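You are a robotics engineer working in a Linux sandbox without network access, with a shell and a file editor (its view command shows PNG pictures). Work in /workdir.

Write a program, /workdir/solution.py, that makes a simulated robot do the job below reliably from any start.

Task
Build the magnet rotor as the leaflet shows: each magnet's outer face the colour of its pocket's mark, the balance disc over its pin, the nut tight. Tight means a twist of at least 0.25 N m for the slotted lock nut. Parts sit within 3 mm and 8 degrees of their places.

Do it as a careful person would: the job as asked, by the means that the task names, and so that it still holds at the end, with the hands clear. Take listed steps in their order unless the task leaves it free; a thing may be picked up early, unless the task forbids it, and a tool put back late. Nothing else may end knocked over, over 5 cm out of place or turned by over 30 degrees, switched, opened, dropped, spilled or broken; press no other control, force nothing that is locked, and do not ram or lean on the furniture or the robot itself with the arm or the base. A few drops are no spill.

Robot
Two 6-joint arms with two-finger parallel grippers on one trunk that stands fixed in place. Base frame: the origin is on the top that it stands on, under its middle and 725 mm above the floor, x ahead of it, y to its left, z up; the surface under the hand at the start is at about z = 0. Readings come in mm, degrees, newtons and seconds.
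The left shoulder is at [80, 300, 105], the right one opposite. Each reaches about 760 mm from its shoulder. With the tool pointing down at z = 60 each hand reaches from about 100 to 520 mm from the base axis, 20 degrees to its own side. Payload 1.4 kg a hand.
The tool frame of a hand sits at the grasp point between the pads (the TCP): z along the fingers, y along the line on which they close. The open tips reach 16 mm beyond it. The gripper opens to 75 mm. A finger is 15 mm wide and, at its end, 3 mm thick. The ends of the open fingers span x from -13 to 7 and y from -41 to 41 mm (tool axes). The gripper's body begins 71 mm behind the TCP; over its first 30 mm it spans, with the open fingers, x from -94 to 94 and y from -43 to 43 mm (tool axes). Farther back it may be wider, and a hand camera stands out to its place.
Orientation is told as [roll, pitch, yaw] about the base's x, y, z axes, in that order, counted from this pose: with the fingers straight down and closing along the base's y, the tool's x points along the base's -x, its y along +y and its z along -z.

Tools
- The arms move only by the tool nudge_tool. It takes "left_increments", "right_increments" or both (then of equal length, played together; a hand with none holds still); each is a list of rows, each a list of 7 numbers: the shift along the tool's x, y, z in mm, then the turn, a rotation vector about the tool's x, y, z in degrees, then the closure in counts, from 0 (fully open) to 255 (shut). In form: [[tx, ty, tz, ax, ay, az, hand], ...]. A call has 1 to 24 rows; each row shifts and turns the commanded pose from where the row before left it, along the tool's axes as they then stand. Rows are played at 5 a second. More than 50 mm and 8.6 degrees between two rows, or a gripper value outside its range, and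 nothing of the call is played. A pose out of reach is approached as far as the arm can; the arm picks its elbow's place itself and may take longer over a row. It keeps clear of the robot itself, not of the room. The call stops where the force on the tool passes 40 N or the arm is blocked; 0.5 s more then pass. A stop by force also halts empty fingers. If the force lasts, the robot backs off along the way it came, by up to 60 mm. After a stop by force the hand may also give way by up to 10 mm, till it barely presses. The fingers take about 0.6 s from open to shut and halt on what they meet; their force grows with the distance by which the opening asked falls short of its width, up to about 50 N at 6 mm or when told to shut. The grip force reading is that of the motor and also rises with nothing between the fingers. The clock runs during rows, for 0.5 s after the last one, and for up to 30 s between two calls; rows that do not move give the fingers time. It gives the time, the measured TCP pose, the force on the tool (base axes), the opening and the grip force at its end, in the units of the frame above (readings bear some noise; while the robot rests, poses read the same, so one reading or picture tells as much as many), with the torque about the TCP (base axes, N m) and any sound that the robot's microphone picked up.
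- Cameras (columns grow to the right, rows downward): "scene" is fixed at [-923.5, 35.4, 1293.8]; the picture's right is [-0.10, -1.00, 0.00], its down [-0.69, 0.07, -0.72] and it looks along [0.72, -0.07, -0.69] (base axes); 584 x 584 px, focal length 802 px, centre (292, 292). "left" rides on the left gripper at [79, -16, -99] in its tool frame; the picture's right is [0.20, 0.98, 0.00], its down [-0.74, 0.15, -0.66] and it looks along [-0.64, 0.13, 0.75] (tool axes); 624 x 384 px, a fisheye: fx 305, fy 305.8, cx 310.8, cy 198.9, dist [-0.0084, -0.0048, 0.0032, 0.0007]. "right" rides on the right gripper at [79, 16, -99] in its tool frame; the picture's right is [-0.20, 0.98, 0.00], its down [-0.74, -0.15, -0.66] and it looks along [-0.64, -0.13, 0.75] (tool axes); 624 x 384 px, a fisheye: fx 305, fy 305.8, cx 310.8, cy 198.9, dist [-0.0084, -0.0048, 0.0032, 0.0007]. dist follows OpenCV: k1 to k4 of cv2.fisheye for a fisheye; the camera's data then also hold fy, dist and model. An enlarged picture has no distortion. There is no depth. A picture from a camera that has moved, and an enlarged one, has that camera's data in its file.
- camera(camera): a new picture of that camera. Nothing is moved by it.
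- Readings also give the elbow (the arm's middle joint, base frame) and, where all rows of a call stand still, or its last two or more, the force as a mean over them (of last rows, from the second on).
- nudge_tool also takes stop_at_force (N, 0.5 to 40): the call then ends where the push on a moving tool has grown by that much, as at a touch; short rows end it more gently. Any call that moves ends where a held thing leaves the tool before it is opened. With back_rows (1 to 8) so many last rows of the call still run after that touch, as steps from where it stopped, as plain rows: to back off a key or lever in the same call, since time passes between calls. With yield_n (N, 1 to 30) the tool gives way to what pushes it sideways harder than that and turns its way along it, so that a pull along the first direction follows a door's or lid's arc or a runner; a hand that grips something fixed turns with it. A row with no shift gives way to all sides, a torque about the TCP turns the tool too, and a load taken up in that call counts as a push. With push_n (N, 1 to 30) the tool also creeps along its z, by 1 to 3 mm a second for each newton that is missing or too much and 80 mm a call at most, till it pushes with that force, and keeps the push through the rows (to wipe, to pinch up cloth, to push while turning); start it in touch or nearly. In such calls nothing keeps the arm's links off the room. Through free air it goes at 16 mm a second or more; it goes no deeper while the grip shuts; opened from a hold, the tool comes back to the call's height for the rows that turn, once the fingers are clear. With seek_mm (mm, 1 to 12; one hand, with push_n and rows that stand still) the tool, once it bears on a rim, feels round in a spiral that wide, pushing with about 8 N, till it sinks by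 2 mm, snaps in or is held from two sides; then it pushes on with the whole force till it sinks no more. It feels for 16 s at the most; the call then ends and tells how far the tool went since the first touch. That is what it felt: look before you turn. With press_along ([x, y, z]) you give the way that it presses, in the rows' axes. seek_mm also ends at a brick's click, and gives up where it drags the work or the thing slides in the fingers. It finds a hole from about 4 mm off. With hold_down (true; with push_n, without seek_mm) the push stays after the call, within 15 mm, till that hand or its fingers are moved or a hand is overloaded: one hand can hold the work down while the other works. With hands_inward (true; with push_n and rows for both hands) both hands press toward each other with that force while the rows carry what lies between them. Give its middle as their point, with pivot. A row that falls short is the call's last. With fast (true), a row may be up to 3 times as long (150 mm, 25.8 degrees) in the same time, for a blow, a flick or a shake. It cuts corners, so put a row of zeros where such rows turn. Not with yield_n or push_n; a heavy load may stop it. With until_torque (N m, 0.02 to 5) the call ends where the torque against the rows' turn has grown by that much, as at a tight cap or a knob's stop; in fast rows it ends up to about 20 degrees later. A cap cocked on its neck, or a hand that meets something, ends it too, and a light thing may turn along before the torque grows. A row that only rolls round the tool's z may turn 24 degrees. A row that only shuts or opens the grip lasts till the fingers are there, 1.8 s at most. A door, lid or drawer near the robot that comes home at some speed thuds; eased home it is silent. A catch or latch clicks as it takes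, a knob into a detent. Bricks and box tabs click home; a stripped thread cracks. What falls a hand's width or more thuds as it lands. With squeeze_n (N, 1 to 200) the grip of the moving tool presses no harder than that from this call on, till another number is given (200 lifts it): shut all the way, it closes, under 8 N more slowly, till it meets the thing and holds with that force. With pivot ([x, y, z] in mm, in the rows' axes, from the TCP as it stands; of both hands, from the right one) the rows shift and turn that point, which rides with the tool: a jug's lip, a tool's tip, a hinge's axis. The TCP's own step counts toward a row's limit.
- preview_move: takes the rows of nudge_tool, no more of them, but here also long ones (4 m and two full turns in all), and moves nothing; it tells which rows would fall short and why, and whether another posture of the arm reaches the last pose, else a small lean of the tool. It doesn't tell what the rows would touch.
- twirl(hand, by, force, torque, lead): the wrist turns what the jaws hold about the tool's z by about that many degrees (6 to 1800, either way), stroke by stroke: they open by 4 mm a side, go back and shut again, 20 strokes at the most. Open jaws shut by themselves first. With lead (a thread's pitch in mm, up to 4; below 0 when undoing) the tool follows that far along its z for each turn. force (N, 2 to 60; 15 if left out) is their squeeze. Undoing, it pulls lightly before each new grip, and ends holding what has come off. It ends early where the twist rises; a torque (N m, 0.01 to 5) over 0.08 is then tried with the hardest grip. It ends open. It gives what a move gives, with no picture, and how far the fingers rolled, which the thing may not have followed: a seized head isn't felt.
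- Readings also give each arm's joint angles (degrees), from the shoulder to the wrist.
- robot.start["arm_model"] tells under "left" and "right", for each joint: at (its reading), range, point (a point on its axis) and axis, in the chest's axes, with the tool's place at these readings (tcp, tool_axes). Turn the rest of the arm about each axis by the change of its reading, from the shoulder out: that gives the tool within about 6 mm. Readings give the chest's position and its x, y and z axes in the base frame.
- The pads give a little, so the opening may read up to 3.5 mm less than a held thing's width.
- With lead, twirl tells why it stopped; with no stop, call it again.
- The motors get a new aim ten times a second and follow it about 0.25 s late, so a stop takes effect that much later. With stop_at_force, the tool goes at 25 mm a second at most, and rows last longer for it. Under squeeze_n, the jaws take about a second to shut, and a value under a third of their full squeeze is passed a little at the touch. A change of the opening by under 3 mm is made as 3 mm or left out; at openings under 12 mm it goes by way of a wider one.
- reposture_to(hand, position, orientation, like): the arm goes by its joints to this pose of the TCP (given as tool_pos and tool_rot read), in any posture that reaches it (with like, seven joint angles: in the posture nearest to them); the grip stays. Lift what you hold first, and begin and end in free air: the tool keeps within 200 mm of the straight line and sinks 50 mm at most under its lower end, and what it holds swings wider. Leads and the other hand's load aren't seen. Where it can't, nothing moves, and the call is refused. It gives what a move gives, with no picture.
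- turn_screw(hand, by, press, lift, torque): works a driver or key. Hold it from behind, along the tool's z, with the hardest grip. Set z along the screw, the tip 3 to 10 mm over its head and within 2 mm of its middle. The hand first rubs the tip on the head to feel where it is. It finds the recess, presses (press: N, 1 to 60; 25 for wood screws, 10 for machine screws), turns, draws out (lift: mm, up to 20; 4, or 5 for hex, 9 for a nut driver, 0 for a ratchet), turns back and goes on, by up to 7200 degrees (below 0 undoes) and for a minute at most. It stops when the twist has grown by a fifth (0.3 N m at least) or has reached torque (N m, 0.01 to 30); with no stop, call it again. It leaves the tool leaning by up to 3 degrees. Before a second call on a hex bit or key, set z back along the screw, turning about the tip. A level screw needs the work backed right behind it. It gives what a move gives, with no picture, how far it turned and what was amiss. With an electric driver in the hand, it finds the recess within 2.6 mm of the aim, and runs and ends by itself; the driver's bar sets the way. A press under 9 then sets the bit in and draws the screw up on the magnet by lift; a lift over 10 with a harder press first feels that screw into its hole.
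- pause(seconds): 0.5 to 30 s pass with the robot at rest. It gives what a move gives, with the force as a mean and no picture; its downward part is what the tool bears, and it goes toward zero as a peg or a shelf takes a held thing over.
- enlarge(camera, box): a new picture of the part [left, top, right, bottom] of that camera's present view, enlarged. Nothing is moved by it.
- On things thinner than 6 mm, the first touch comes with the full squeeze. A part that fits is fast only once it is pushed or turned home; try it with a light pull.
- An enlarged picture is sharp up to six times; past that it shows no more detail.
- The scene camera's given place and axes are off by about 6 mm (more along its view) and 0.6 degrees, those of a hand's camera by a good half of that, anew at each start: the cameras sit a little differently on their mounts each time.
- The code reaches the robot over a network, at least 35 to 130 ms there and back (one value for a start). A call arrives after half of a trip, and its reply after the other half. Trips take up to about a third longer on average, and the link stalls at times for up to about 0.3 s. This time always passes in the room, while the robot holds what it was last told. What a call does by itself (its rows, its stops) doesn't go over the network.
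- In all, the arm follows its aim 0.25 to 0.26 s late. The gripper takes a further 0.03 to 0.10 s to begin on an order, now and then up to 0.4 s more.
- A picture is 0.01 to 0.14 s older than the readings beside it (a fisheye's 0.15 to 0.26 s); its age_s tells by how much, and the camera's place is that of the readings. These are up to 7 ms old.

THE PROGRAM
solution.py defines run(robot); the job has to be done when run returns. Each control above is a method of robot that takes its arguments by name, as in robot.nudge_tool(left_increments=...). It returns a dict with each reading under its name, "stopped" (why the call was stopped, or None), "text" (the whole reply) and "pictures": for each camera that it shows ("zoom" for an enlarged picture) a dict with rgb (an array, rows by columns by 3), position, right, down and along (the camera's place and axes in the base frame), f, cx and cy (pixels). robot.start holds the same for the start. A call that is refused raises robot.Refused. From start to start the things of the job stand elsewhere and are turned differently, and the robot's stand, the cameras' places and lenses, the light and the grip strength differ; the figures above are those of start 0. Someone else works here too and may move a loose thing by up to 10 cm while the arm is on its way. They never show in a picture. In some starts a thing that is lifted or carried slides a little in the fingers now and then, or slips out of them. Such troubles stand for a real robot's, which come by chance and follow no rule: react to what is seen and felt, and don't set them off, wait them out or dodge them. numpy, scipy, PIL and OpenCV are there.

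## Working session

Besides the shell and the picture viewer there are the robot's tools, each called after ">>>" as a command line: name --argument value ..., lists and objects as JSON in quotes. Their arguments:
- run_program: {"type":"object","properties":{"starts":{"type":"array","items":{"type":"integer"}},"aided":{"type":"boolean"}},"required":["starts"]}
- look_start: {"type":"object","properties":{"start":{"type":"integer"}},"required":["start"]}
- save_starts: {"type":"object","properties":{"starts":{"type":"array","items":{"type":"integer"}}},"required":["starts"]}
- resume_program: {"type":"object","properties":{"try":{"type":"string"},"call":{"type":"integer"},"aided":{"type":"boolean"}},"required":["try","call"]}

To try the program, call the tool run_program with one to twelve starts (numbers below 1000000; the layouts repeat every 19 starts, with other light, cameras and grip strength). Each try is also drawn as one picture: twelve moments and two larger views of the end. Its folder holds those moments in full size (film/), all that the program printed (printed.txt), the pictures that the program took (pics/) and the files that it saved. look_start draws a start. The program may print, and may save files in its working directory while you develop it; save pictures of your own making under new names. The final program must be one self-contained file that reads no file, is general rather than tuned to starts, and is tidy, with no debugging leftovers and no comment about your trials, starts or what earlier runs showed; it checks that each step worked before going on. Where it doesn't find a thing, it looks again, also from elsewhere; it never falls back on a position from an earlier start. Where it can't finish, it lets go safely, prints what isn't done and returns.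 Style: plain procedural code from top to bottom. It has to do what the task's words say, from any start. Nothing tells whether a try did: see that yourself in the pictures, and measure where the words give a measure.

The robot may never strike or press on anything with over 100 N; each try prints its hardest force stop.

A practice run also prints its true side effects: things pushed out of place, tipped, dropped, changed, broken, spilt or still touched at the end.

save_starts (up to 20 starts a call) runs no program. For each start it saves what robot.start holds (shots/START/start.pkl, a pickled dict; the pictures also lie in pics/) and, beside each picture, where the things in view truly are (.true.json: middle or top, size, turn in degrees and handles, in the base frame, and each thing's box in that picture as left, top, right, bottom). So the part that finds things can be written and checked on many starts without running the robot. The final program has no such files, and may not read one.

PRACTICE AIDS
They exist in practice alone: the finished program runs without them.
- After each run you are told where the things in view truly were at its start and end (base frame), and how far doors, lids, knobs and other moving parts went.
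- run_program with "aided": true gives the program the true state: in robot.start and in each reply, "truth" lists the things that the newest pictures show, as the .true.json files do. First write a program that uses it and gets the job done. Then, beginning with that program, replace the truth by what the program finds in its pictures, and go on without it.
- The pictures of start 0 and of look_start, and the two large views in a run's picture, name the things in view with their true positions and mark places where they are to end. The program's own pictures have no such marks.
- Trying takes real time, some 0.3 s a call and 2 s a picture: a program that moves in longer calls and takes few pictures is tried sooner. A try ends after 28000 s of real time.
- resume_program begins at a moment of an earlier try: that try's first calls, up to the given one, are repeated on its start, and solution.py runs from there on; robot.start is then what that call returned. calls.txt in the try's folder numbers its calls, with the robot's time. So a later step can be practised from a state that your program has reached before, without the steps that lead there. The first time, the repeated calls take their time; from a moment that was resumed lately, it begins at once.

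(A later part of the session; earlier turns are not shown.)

```bash
cd /workdir && cat e12.py; cat build.py; cat dev.py; cat st.sh; cat e9.py; cat off.py; cat ed.py
```

```text
STIFFNESS = np.array([80.0, 80.0, 80.0, 10.0, 10.0, 10.0])
def lead_for(arm, q, force):
    T = links(arm, q + 0.01 * np.vstack([np.zeros(6), np.eye(6)]))[2] @ arm.hold
    levers = (T[1:, :3, 3] - T[0, :3, 3]) / np.radians(0.01) / 1000
    return np.degrees(levers @ force / STIFFNESS)
def feel(cell, arm, T, force, radius, turns=2):
    n = 8 * turns
    way = ring(1, 0, 8)[np.arange(n) % 8] * np.linspace(radius / 3, radius, n)[:, None]
    q = joints_for(arm, np.array([shifted(T, p) for p in np.vstack([np.zeros(3), way, np.zeros(3)])]))
    swing(cell, arm, q + lead_for(arm, q[0], -force * UP), 30, rest=1)
def run(robot):
    cell = _load(_BLOB, robot)
    magnet, index = choose_magnet(cell, (1, 3, 5, 7))
    arm, place = fetch(cell, magnet, [pocket(index, -RELEASE_DEPTH)])
    mouth = pocket(index)
    travel(cell, arm, joints_for(arm, cell.core.pose @ raised(mouth, 30) @ inv(arm.hold)))
    rng = np.random.default_rng(1)
    for trial in range(12):
        error = np.r_[rng.normal(0, 0.9, 2), 0]; out = ''
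        for name in 'EFGH':
            q = joints(arm, arm.reading)
            way = (links(arm, q + lead_for(arm, q, UP))[2] @ arm.hold - links(arm, q)[2] @ arm.hold)[:3, 3]
            skid = (way / way[2] * [1, 1, 0]) @ (cell.core.pose @ mouth)[:3, :3]
            aim = error - dict(E=1.4, F=0, G=1.4, H=2.2)[name] * skid
            core = line_up(cell, arm, mouth @ frame(aim + 3.5 * UP), 0.9)
            T = core @ mouth @ frame(aim) @ inv(arm.hold)
            glide(cell, arm, raised(T, -dict(E=7, F=7, G=12, H=7)[name]), 3.5, rest=1)
            first = load_offset(arm, core @ mouth); felt = name != 'G' and first[2] > -3.5
            if felt: feel(cell, arm, core @ mouth @ frame(error) @ inv(arm.hold), 2.5, 8, 3)
            core = sight_core(cell, arm); off = load_offset(arm, core @ mouth)
            out += f" {name}{'~' * felt}" + ('IN' if _seen(arm, 0)[0][0][2] < 119 else f'{off[:2]}')
            glide(cell, arm, raised(tool(arm), 5 - off[2]), 4, rest=1)
        print(error[:2], out)
    print(skid)
import glob,sys
"""build.py final | dev | <experiment.py>"""
mode=sys.argv[1]
src=''.join(open(f).read() for f in sorted(glob.glob('parts/p*.py')))
if mode=='final':
    src=''.join(l for l in src.splitlines(True) if not l.lstrip().startswith(('say(', '_save(')))
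else:
    if mode!='dev': src+='\n\n'+open(mode).read()
    src+=open('dev.py').read()
    import os
    if os.environ.get('CELL'): src+='_BLOB = '+repr(open(os.environ['CELL'],'rb').read())+'\n'
compile(src,'solution.py','exec')
open(sys.argv[2] if len(sys.argv)>2 else 'solution.py','w').write(src);print(src.count('\n'),'lines')


# ================================================================ DEV
import pickle as _pk, time as _time
np.set_printoptions(precision=1, suppress=True, linewidth=200)
_D = Record(n=0, log=[], t=0, truth={}, lines=[], calls=0, fits=[], moves=[])
def say(*a):
    _D.lines.append(f'[{_D.calls} {_D.t:.0f}] ' + ' '.join(f'{x:.2f}' if isinstance(x, (float, np.floating)) else str(x) for x in a))
class _Robot:
    def __init__(s, r): s.r = r; s.start = r.start; s.Refused = r.Refused; s._t(r.start)
    def _t(s, rep):
        if 'truth' in rep: _D.truth = rep['truth']
    def __getattr__(s, name):
        def call(**kw):
            rep = getattr(s.r, name)(**kw); _D.calls += 1; s._t(rep)
            _D.t = rep.get('time', _D.t)
            _D.log.append((_D.calls, name, kw, {k: v for k, v in rep.items() if k not in ('pictures', 'truth')}))
            known = ('time', 'left_', 'right_', 'chest', 'left joints', 'right joints')
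            odd = [l for l in rep['text'].split('\n') if not l.startswith(known)]
            if name not in ('enlarge', 'camera') and (odd or rep['stopped']): say('!!', name, rep['stopped'], odd)
            return rep
        return call
_NAMES = {'lock nut': 'slotted lock nut', 'magnet': 'rotor magnet'}
def _true(name, near=None):
    T = [t for t in _D.truth if t['name'] == _NAMES.get(name, name)]
    if near is not None: T = sorted(T, key=lambda t: norm(np.array(t['centre']) - near))[:1]
    return [(t['centre'], t['yaw'], t['tilt'], t.get('foot_top_z')) for t in T]
def _seen(arm, place): return _true(arm.load.kind.name, (tool(arm) @ arm.hold)[:3, 3])
_fit = fit_edges
def fit_edges(view, model, guess, spread, *a):
    T, q = _fit(view, model, guess, spread, *a)
    im = np.ascontiguousarray(np.uint8(view.rgb[:, :, ::-1].clip(0, 255))); E = placed(visible_edges(view, model, T), T)
    if len(E) > 2:
        sc = scale_at(view, T[:3, 3]); seen, across, found = find_edges(view, E, .8 * sc); uv = project(view, E[:, :3])
        for p, g in zip(uv, found & (norm(seen - uv, axis=1) < max(.5 * sc, 1))):
            cv2.circle(im, (int(round(p[0])), int(round(p[1]))), 1, (0, 255, 0) if g else (255, 0, 255), -1)
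    _D.n += 1
    cv2.putText(im, f'{_D.n} c{_D.calls} q{q:.2f}', (5, 22), 0, .7, (0, 255, 255), 2)
    cv2.imwrite(f'fit{_D.n:03d}.jpg', im)
    say('fit', _D.n, f'q {q:.2f}', 'n', len(E), step_between(guess, T))
    _D.fits.append(dict(n=_D.n, call=_D.calls, pose=view.pose, f=view.f, centre=view.centre, bodies=view.bodies, warmth=getattr(view, 'warmth', 0), guess=guess, T=T, q=q))
    return T, q
_play = play
def play(cell, arm, path, rest=0, **o):
    q0, r0 = joints(arm, arm.command), joints(arm, arm.reading)
    ok = _play(cell, arm, path, rest, **o)
    _D.moves.append((_D.calls, arm.name, q0, r0, np.reshape(path, (-1, 6)), joints(arm, arm.command), joints(arm, arm.reading), rest, arm.load and arm.load.kind.name))
    return ok
_KINDS = dict(CORE=CORE, HOLDER=HOLDER, BAR=BAR, DISC=DISC, NUT=NUT, LEAFLET=LEAFLET)
def _save(cell):
    def pack(o, memo):
        if isinstance(o, _Robot): return ('@', 'robot')
        if isinstance(o, Record):
            for k, v in _KINDS.items():
                if o is v: return ('@', k)
            if hasattr(o, 'features'): return None
            if id(o) not in memo:
                memo[id(o)] = d = {'@': 1}; d.update({k: pack(v, memo) for k, v in vars(o).items()})
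            return memo[id(o)]
        if isinstance(o, list): return [pack(v, memo) for v in o]
        return o
    _pk.dump(pack(cell, {}), open(f'cell{_D.calls}.pkl', 'wb'))
def _load(blob, robot):
    def un(o, memo):
        if isinstance(o, tuple) and len(o) == 2 and isinstance(o[0], str) and o[0] == '@': return robot if o[1] == 'robot' else _KINDS[o[1]]
        if isinstance(o, dict) and '@' in o:
            if id(o) not in memo:
                memo[id(o)] = r = Record(); vars(r).update({k: un(v, memo) for k, v in o.items() if k != '@'})
            return memo[id(o)]
        if isinstance(o, list): return [un(v, memo) for v in o]
        return o
    d = _pk.loads(blob); cell = un(d, {})
    for arm in cell.arms: arm.lens = view_of(robot.r.camera(camera=arm.name)['pictures'][arm.name], np.eye(4))
    return cell
_run = run
_Robot.Refused = None
def run(robot):
    try: _run(_Robot(robot))
    finally:
        open('dev.txt', 'w').write('\n'.join(_D.lines) + '\n'); _pk.dump((_D.log, _D.fits, _D.moves), open('dev.pkl', 'wb'))
#!/bin/bash
# st.sh NNN : short overview of each start of a run
for d in runs/$1_start*; do echo "== $d"; grep -E "SETBACK|!!|\] rake|stage|put down|enter [2-9]|turn disc|lower -?[36]" $d/dev.txt | sed -E 's/; the commanded.*//' | cut -c1-150 | head -${2:-14}; done
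def run(robot):
    cell = _load(_BLOB, robot)
    for t in cell.things + cell.missing: vars(t).setdefault('hole_shows', False)
    steps = []
    for colour, pockets in (("red", (0, 2, 4, 6)), ("blue", (1, 3, 5, 7))):
        steps += [(f"{colour}-out magnet {count}", fit_magnet, pockets, count) for count in (1, 2, 3, 4)]
    steps += [("the balance disc", fit_disc), ("the lock nut", fit_nut)]
    while steps and persist(cell, *steps[0][1:]):
        steps.pop(0)
    undone = [step[0] for step in steps] + ["drawing the hands back"] * (not persist(cell, stand_clear))
    print("Not done: " + ", ".join(undone) + "." if undone else "The rotor is built.")
"""offline helpers: load the program as a module, reload views of a run"""
import subprocess,pickle,glob,json,cv2,numpy as np,importlib,sys,os
src=''.join(open(f).read() for f in sorted(glob.glob('/workdir/parts/p*.py')))
exec(compile(src,'prog','exec'))
def say(*a): print(*[f'{x:.2f}' if isinstance(x,(float,np.floating)) else x for x in a])
np.set_printoptions(precision=2,suppress=True,linewidth=200)
from mont import mont
def load_fits(run):
    log,fits,moves=pickle.load(open(run+'/dev.pkl','rb'))[:3]
    calls=[c for c,n,k,r in log if n in('enlarge','camera')]
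    files=sorted((f for f in glob.glob(run+'/pics/*.png') if not os.path.basename(f).startswith('000')),key=lambda f:int(os.path.basename(f).split('_')[0]))
    return log,fits,dict(zip(calls,files))
def fit_view(f,files):
    c=max(k for k in files if k<=f['call']);p=json.load(open(files[c][:-4]+'.json'));p['rgb']=cv2.imread(files[c])[:,:,::-1].copy()
    return view_of(p,f['pose'],f['bodies'])
def overlay(view,model,T,s=1,crop=False):
    im=cv2.resize(np.ascontiguousarray(np.uint8(view.rgb[:,:,::-1].clip(0,255))),None,fx=s,fy=s,interpolation=cv2.INTER_CUBIC);E=placed(visible_edges(view,model,T),T)
    if len(E)<3: return im
    sc=scale_at(view,T[:3,3]);seen,across,found=find_edges(view,E,.8*sc);uv=project(view,E[:,:3])
    for p,g in zip(uv,found&(norm(seen-uv,axis=1)<max(.5*sc,1))):
        cv2.circle(im,tuple(int(round(x)) for x in (p+.5)*s-.5),1,(0,255,0) if g else (255,0,255),-1)
    if crop:
        m=(uv.max(0)+uv.min(0))/2*s;h=int((uv.max(0)-uv.min(0)).max()*s*.6)
        im=cv2.getRectSubPix(im,(2*h,2*h),tuple(m));im=cv2.resize(im,(500,500))
    return im
_KINDS = dict(CORE=CORE, HOLDER=HOLDER, BAR=BAR, DISC=DISC, NUT=NUT, LEAFLET=LEAFLET)
def load_cell(path):
    def un(o, memo):
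        if isinstance(o, tuple) and len(o) == 2 and isinstance(o[0], str) and o[0] == '@': return None if o[1] == 'robot' else _KINDS[o[1]]
        if isinstance(o, dict) and '@' in o:
            if id(o) not in memo:
                memo[id(o)] = r = Record(); vars(r).update({k: un(v, memo) for k, v in o.items() if k != '@'})
            return memo[id(o)]
        if isinstance(o, list): return [un(v, memo) for v in o]
        return o
    c=un(pickle.load(open(path,'rb')), {});vars(c).setdefault('tried',[]);return c
def why(cell,arm,q,opening,spare=None):
    blocks=obstacles(cell,arm,spare);centres,TT=link_spheres(arm,q[None])
    sp=hand_spheres(arm,opening);pts=np.vstack([carry(TT[0],sp[:,:3]),centres[0]]);rad=np.r_[sp[:,3],[48]*9]
    out=[]
    for b in blocks+[[*arm.foot[:2], 0, *size] for size in FOOT]:
        g=gaps(pts+[0,0,1000],[[*b[:6],b[6]+1000,b[7]+1000]])-rad
        if list(b[:2])==list(arm.foot[:2]): g=g[:len(sp)]
        out.append((round(float(g.min()),1),int(g.argmin()),np.array(b,float).round().astype(int).tolist()))
    return sorted(out)[0]
def sub(f,a,b,n=1):
    f=f if '/' in f or f.endswith('.py') else [g for g in __import__('glob').glob('/workdir/parts/p*.py') if g.split('/')[-1].startswith(f)][0]
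    s=open(f).read(); assert a in s,(f,a); open(f,'w').write(s.replace(a,b) if n==0 else s.replace(a,b,n))
def redef(f,name,new):
    """replace a top-level def by new text"""
    import re,glob
    f=[g for g in glob.glob('/workdir/parts/p*.py') if g.split('/')[-1].startswith(f)][0]
    s=open(f).read(); a=s.index('\ndef '+name+'(')+1
    m=re.search(r'\n\n\n(?=\S)',s[a:]); b=a+m.start()+1 if m else len(s)
    open(f,'w').write(s[:a]+new.strip('\n')+'\n'+s[b:] if new.strip() else s[:a-2]+s[b:])
```

```bash
cd /workdir && sed -i "s/{'~' \* felt}/{'~' * int(felt)}/" e12.py && grep -n "felt" e12.py && CELL=runs/028_start62/cell219.pkl python build.py e12.py
```

```text
28:            first = load_offset(arm, core @ mouth); felt = name != 'G' and first[2] > -3.5
29:            if felt: feel(cell, arm, core @ mouth @ frame(error) @ inv(arm.hold), 2.5, 8, 3)
31:            out += f" {name}{'~' * int(felt)}" + ('IN' if _seen(arm, 0)[0][0][2] < 119 else f'{off[:2]}')
2014 lines
```

>>> resume_program --try "028_start62" --call 219 --aided true

```text
start 62: the program ran to its end; ended at 1096 s after 596 calls; force stops 0; side effects: pm magnet5 is still touched; picture: runs/032_start62/film.png
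truly, at the start (base frame, mm): rotor magnet middle [203.0, -150.0, 27.0], turned -12.0 degrees; rotor magnet middle [216.0, -87.0, 27.0], turned 168.0 degrees; rotor magnet middle [250.0, -159.0, 27.0], turned -12.0 degrees; rotor magnet middle [263.0, -97.0, 27.0], turned -12.0 degrees; rotor magnet middle [534.0, -299.0, 27.0], turned 115.0 degrees; rotor magnet middle [592.0, -272.0, 27.0], turned -65.0 degrees; rotor magnet middle [554.0, -342.0, 27.0], turned -65.0 degrees; rotor magnet middle [612.0, -315.0, 27.0], turned 115.0 degrees; balance disc middle [148.0, 63.0, 9.0], turned 82.0 degrees; slotted lock nut middle [504.0, -403.0, 7.0], turned 71.0 degrees; leaflet middle [539.0, 49.0, 133.0], turned -44.0 degrees; rotor core middle [403.0, -233.0, 84.0], turned -45.0 degrees; magnet holder middle [233.0, -123.0, 10.0], turned -12.0 degrees
truly, at the end (base frame, mm): rotor magnet middle [434.0, -202.0, 76.0], turned 45.0 degrees; rotor magnet middle [372.0, -264.0, 76.0], turned -135.0 degrees; rotor magnet middle [359.0, -233.0, 76.0], turned 0.0 degrees; rotor magnet middle [372.0, -202.0, 76.0], turned 136.0 degrees; rotor magnet middle [534.0, -299.0, 27.0], turned 115.0 degrees; rotor magnet middle [402.0, -190.0, 124.0], turned -89.0 degrees; rotor magnet middle [434.0, -264.0, 76.0], turned -44.0 degrees; rotor magnet middle [612.0, -315.0, 27.0], turned 115.0 degrees; balance disc middle [148.0, 63.0, 9.0], turned 82.0 degrees; slotted lock nut middle [504.0, -403.0, 7.0], turned 71.0 degrees; rotor core middle [403.0, -233.0, 84.0], turned -45.0 degrees; magnet holder middle [233.0, -123.0, 10.0], turned -12.0 degrees; magnet holder middle [573.0, -307.0, 10.0], turned -65.0 degrees; leaflet middle [539.0, 49.0, 133.0], turned -44.0 degrees
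[0.3 0.7]  EIN F~IN GIN HIN
[ 0.3 -1.2]  EIN FIN GIN HIN
[0.8 0.4]  EIN F~IN GIN H~IN
[-0.5  0.5]  EIN FIN GIN HIN
[0.3 0.3]  E~IN FIN GIN HIN
[0.  0.5]  E~IN FIN GIN HIN
[-0.7 -0.1]  EIN F~IN GIN HIN
[-0.4  0.5]  EIN FIN GIN HIN
[ 0.  -0.3]  EIN FIN GIN HIN
[-0.7 -0.2]  EIN FIN GIN HIN
[ 0.  -0.2]  EIN FIN GIN HIN
[1.2 0.9]  E~IN F~IN GIN H~IN
[-0.3  0.9  0. ]
```

```bash
cd /workdir && cat t33.py; cat t34.py; cat t35.py; cat t26.py; grep -nE "SETBACK|pick|pairs|fetch|identify" runs/028_start50/dev.txt | tail -50 | cut -c1-220
```

```text
from off import *
cell=load_cell('runs/028_start44/cell373.pkl');arm=cell.arms[1];th=all_of(cell,DISC)[0]
g=grasps_of(DISC);take=ease_of_taking(cell,g,th)
offsets = np.arange(-180, 180, 30);give=np.array([ease_of_giving(cell,g,th,flat((0,0,0),cell.pin+o)) for o in offsets])
d=np.minimum(take,give);s=np.where(d>7,d+20-(9*(offsets!=0)+abs(offsets)/30)[:,None,None],0);n,side,i=np.unravel_index(s.argmax(),s.shape)
goal=joints_for(arm,raised(th.pose@g[i].pose,45));start=joints(arm,arm.reading);print(start,goal)
for sh in (0,.2,.4,.7,1):
    c=[q+sh*np.r_[0,(PARKED-q)[1:5],0] for q in (start,goal)]+[goal]
    path=np.vstack([np.linspace(a,b,30) for a,b in zip([start]+c,c)]);gap=clearance(cell,arm,path+arm.errors[:6],56);k=gap.argmin()
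    print(sh,k,path[k].round(),why(cell,arm,path[k]+arm.errors[:6],56))
from t26 import *
import re,collections
cell=mk(0)
def jac(arm,q,point=(0,0,0)):
    T=links(arm,q)[2];cols=[]
    for e in np.eye(6):
        U=links(arm,q+.01*e)[2];cols.append(np.r_[(carry(U,point)-carry(T,point))/1000,Rotation.from_matrix(U[:3,:3]@T[:3,:3].T).as_rotvec()]/np.radians(.01))
    return np.array(cols).T
if __name__=='__main__':
  X=[];Y=[];rows=[]
  for run in sorted(glob.glob('runs/02[68]_*')):
    log,fits,moves=pickle.load(open(run+'/dev.pkl','rb'))[:3];L={l[0]:l[3] for l in log};M={m[0]:m for m in moves}
    for m in moves[::3]:
        if m[7]<1 or m[0] not in L: continue
        arm=cell.arms[m[1]=='right'];r=L[m[0]]
        X.append(np.radians(m[5]-m[6]));Y.append(-jac(arm,m[6]).T@np.r_[r[m[1]+'_force'],r[m[1]+'_moment']])
    last=None
    for l in open(run+'/dev.txt'):
        n=[float(x) for x in re.findall(r'-?\d+\.?\d*',l)]
        if 'line up' in l: last=n[2:8]
        if '] enter' in l: cur=(int(n[0]),int(n[2]),n[3:5])
        if ' seen ' in l and M[cur[0]][8]=='magnet':
            m=M[cur[0]];arm=cell.arms[m[1]=='right'];T=links(arm,m[6])[2]
            rows.append((run[-2:],cur[1],np.degrees(np.arccos(-T[2,2])),n[4]<-6,last[0],last[1],n[2],n[3],n[4],L[cur[0]][m[1]+'_width']))
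  X,Y=np.array(X),np.array(Y)
  print('K',[(round(np.polyfit(X[:,j],Y[:,j],1)[0],1),round(np.corrcoef(X[:,j],Y[:,j])[0,1],2)) for j in range(6)])
  first=[r for r in rows if r[1]==0]
  for lo,hi in ((0,7),(7,13),(13,18),(18,23),(23,28),(28,60)):
    s=[r for r in first if lo<=r[2]<hi];print(lo,hi,len(s),sum(r[3] for r in s))
  print('wide',[(len(s),sum(r[3] for r in s)) for s in ([r for r in first if r[9]>15],[r for r in first if r[9]<15])])
  for r in first:
    if not r[3]: print(r[0],*[round(float(x),1) for x in r[2:3]+r[4:]])
from t34 import *
X=[];Y=[];G=[]
for run in sorted(glob.glob('runs/02[0168]_*')):
    if not os.path.exists(run+'/dev.pkl'): continue
    log,fits,moves=pickle.load(open(run+'/dev.pkl','rb'))[:3]
    for m in moves:
        if m[7]<1 or len(m[4])<6: continue
        arm=cell.arms[m[1]=='right']
        if m[8]=='balance disc' and links(arm,m[6])[2][2,3]>160:
            sgn=np.sign(m[4][-1]-m[4][-3])
            X.append(jac(arm,m[6],(0,0,18)).T@[0,0,-1,0,0,0]);Y.append(m[6]-m[5]);G.append(sgn)
X,Y,G=map(np.array,(X,Y,G));print(len(X))
for j in range(1,5):
    A=np.c_[X[:,j],G[:,j]];c=np.linalg.lstsq(A,Y[:,j],rcond=None)[0];print(j,c,np.std(Y[:,j]-A@c),'lever',X[:,j].mean(),X[:,j].std(),'K if 4.4N',4.4/np.radians(c[0]))
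arm=cell.arms[1];q=np.array([20.4,5,97,50,-9.5,-17.5])
for k4 in (10,20,40):
    J=jac(arm,q,(0,0,45))[:3];C=J@np.diag(1/np.array([80,80,80,k4,10,10.]))@J.T*1000;print(k4,C[:,2],C[0,0],C[1,1])
from off import *
import off
say=lambda *a:None
L=pickle.load(open('tmp/layouts.pkl','rb'))
def mk(k):
    cell=Record(arms=[],things=[],sightings=[],missing=[],filled=set(),pin=0,chance=np.random.default_rng(0),setbacks=0)
    for name,side in (('left',1),('right',-1)):
        cell.arms.append(Record(name=name,foot=np.array([60.,300.*side,0]),errors=np.zeros(9),load=None,mount=frame((79,-16*side,-99))))
    K={'rotor magnet':BAR,'balance disc':DISC,'slotted lock nut':NUT,'magnet holder':HOLDER,'rotor core':CORE,'leaflet':LEAFLET}
    for t in L[k][1]:
        kind=K.get(t['name'])
        if kind is None: continue
        z={CORE.name:99,BAR.name:4.5}.get(kind.name,0)
        th=new_thing(kind,flat(t['centre'][:2]+[z],t['yaw']));cell.things.append(th)
        if kind is CORE: cell.core=th
    return cell
if __name__=='__main__':
  for k in range(19):
    cell=mk(k);s=f'{k:2d} core {cell.core.pose[:2,3]}'
    for kind in (DISC,NUT):
        for th in all_of(cell,kind):
            g=grasps_of(kind);take=ease_of_taking(cell,g,th)
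            give=np.array([ease_of_giving(cell,g,th,flat((0,0,0 if kind is DISC else 18),a)) for a in range(0,360,30)])
            s+=f' | {kind.name[-4:]} {th.pose[:2,3]} take {take.max():.0f}({(take>0).sum()}) direct {np.minimum(take,give).max():.0f}'
    g=grasps_of(BAR);M=all_of(cell,BAR)
    take=np.array([ease_of_taking(cell,g,m) for m in M]);give=np.array([ease_of_giving(cell,g,M[0],pocket(i,-22)) for i in range(8)])
    sc=np.minimum(take[:,None],give).max((2,3));r,c=linear_sum_assignment(sc+20*(sc>7),maximize=True)
    print(s,'| take',take.max((1,2)).astype(int),'give',give.max((1,2)).astype(int),'pairs',sc[r,c].astype(int))
24:[13 22] identify magnet holder 0.87 [ 358.7 -109.6   20.9] [-0. -0.  1.] [([324.0, -112.0, 10.0], -41.0, 0, [0.0, 19.0])]
30:[14 22] identify magnet holder 0.00 [ 462.3 -330.5   -1.4] [-0.  0.  1.] [([483.0, -399.0, 10.0], -50.0, 0, [0.0, 19.0])]
34:[17 39] identify rotor core 0.93 [ 418.4 -239.4  102.6] [-0. -0.  1.] [([403.0, -233.0, 84.0], -45.0, 0, [16.0, 151.0])]
53:[18 39] identify magnet holder 0.93 [ 496.6 -395.8    5.9] [-0.  0.  1.] [([483.0, -399.0, 10.0], -50.0, 0, [0.0, 19.0])]
64:[22 60] identify balance disc 0.51 [ 0.5 -5.9 35.2] [-0.  0.  1.] [([189.0, -7.0, 9.0], -151.0, 0, [0.0, 18.0])]
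66:[23 60] identify balance disc 0.84 [189.8  -6.8  -8.8] [-0.  0.  1.] [([189.0, -7.0, 9.0], -151.0, 0, [0.0, 18.0])]
74:[30 75] identify lock nut 0.83 [ 666.6 -203.1   -1.7] [0. 0. 1.] [([662.0, -212.0, 7.0], -69.0, 0, [0.0, 13.0])]
96:[51 115] pairs [(0, 4, 48), (1, 1, 41), (2, 2, 46), (3, 7, 28), (4, 5, 41), (5, 3, 48), (6, 6, 41), (7, 0, 42)]
97:[51 115] fetch 31.00 28.00 28.00
98:[51 115] pick magnet right [358.3 -93.4   4.5] lean 10 width 26.00
107:[59 134] SETBACK the magnet slipped out of the fingers
113:[64 139] identify magnet 0.90 [332.1 -73.2  23.5] [ 1.  0. -0.] [([327.0, -72.0, 27.0], 141.0, 0, [5.0, 50.0])]
114:[64 139] pairs [(0, 6, 43), (1, 0, 42), (2, 7, 30), (3, 5, 43), (4, 3, 48), (5, 1, 44), (6, 4, 50), (7, 2, 69)]
115:[64 139] fetch 26.48 26.50 17.50
116:[64 139] pick magnet right [371.  -95.9  23.1] lean -45 width 26.00
120:[67 150] SETBACK the magnet is not where it was
126:[72 158] identify magnet 0.85 [330.5 -73.3  25.4] [ 1.  0. -0.] [([327.0, -72.0, 27.0], 141.0, 0, [5.0, 50.0])]
127:[72 158] pairs [(0, 1, 45), (1, 5, 46), (2, 4, 52), (3, 7, 31), (4, 3, 52), (5, 6, 45), (6, 0, 45), (7, 2, 69)]
128:[72 158] fetch 30.65 26.50 17.50
129:[72 158] pick magnet right [369.3 -96.1  25.2] lean -40 width 26.00
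133:[75 167] SETBACK the magnet is not where it was
139:[80 174] identify magnet 0.87 [331.2 -72.5  24.8] [ 1.  0. -0.] [([327.0, -72.0, 27.0], 141.0, 0, [5.0, 50.0])]
140:[80 174] pairs [(0, 6, 46), (1, 0, 46), (2, 4, 51), (3, 7, 36), (4, 3, 54), (5, 1, 47), (6, 5, 45), (7, 2, 68)]
141:[80 174] fetch 30.76 26.50 17.50
142:[80 174] pick magnet right [370.1 -95.2  24.3] lean -45 width 26.00
146:[83 183] SETBACK the magnet is not where it was
152:[88 191] identify magnet 0.85 [330.5 -73.2  25. ] [ 1.  0. -0.] [([327.0, -72.0, 27.0], 141.0, 0, [5.0, 50.0])]
153:[88 191] pairs [(0, 6, 47), (1, 0, 51), (2, 4, 56), (3, 5, 51), (4, 3, 57), (5, 1, 52), (6, 7, 38), (7, 2, 71)]
154:[88 191] fetch 30.65 26.50 17.50
155:[88 191] pick magnet right [369.3 -95.9  24.7] lean -45 width 26.00
159:[91 200] SETBACK the magnet is not where it was
165:[96 208] identify magnet 0.86 [331.1 -72.7  24.6] [ 1.  0. -0.] [([327.0, -72.0, 27.0], 141.0, 0, [5.0, 50.0])]
166:[96 208] pairs [(0, 3, 60), (1, 0, 51), (2, 4, 59), (3, 7, 41), (4, 1, 51), (5, 6, 45), (6, 5, 49), (7, 2, 73)]
167:[96 208] fetch 30.75 26.50 17.50
168:[96 208] pick magnet right [369.9 -95.4  24.2] lean -40 width 26.00
172:[99 217] SETBACK the magnet is not where it was
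178:[104 224] identify magnet 0.87 [331.  -72.6  24.3] [ 1.  0. -0.] [([327.0, -72.0, 27.0], 141.0, 0, [5.0, 50.0])]
179:[104 224] pairs [(0, 1, 57), (1, 0, 56), (2, 4, 65), (3, 5, 57), (4, 3, 60), (5, 6, 51), (6, 7, 41), (7, 2, 82)]
180:[104 224] fetch 30.71 26.50 17.50
181:[104 224] pick magnet right [369.9 -95.2  23.7] lean -50 width 26.00
185:[107 234] SETBACK the magnet is not where it was
191:[112 242] identify magnet 0.83 [329.9 -73.4  25.6] [ 1.  0. -0.] [([327.0, -72.0, 27.0], 141.0, 0, [5.0, 50.0])]
192:[112 242] pairs [(0, 1, 59), (1, 7, 40), (2, 4, 67), (3, 0, 49), (4, 3, 58), (5, 6, 49), (6, 5, 58), (7, 2, 75)]
193:[112 242] fetch 30.58 26.50 16.12
194:[112 242] pick magnet right [368.7 -96.2  25.6] lean -45 width 26.00
198:[115 251] SETBACK the magnet is not where it was
```

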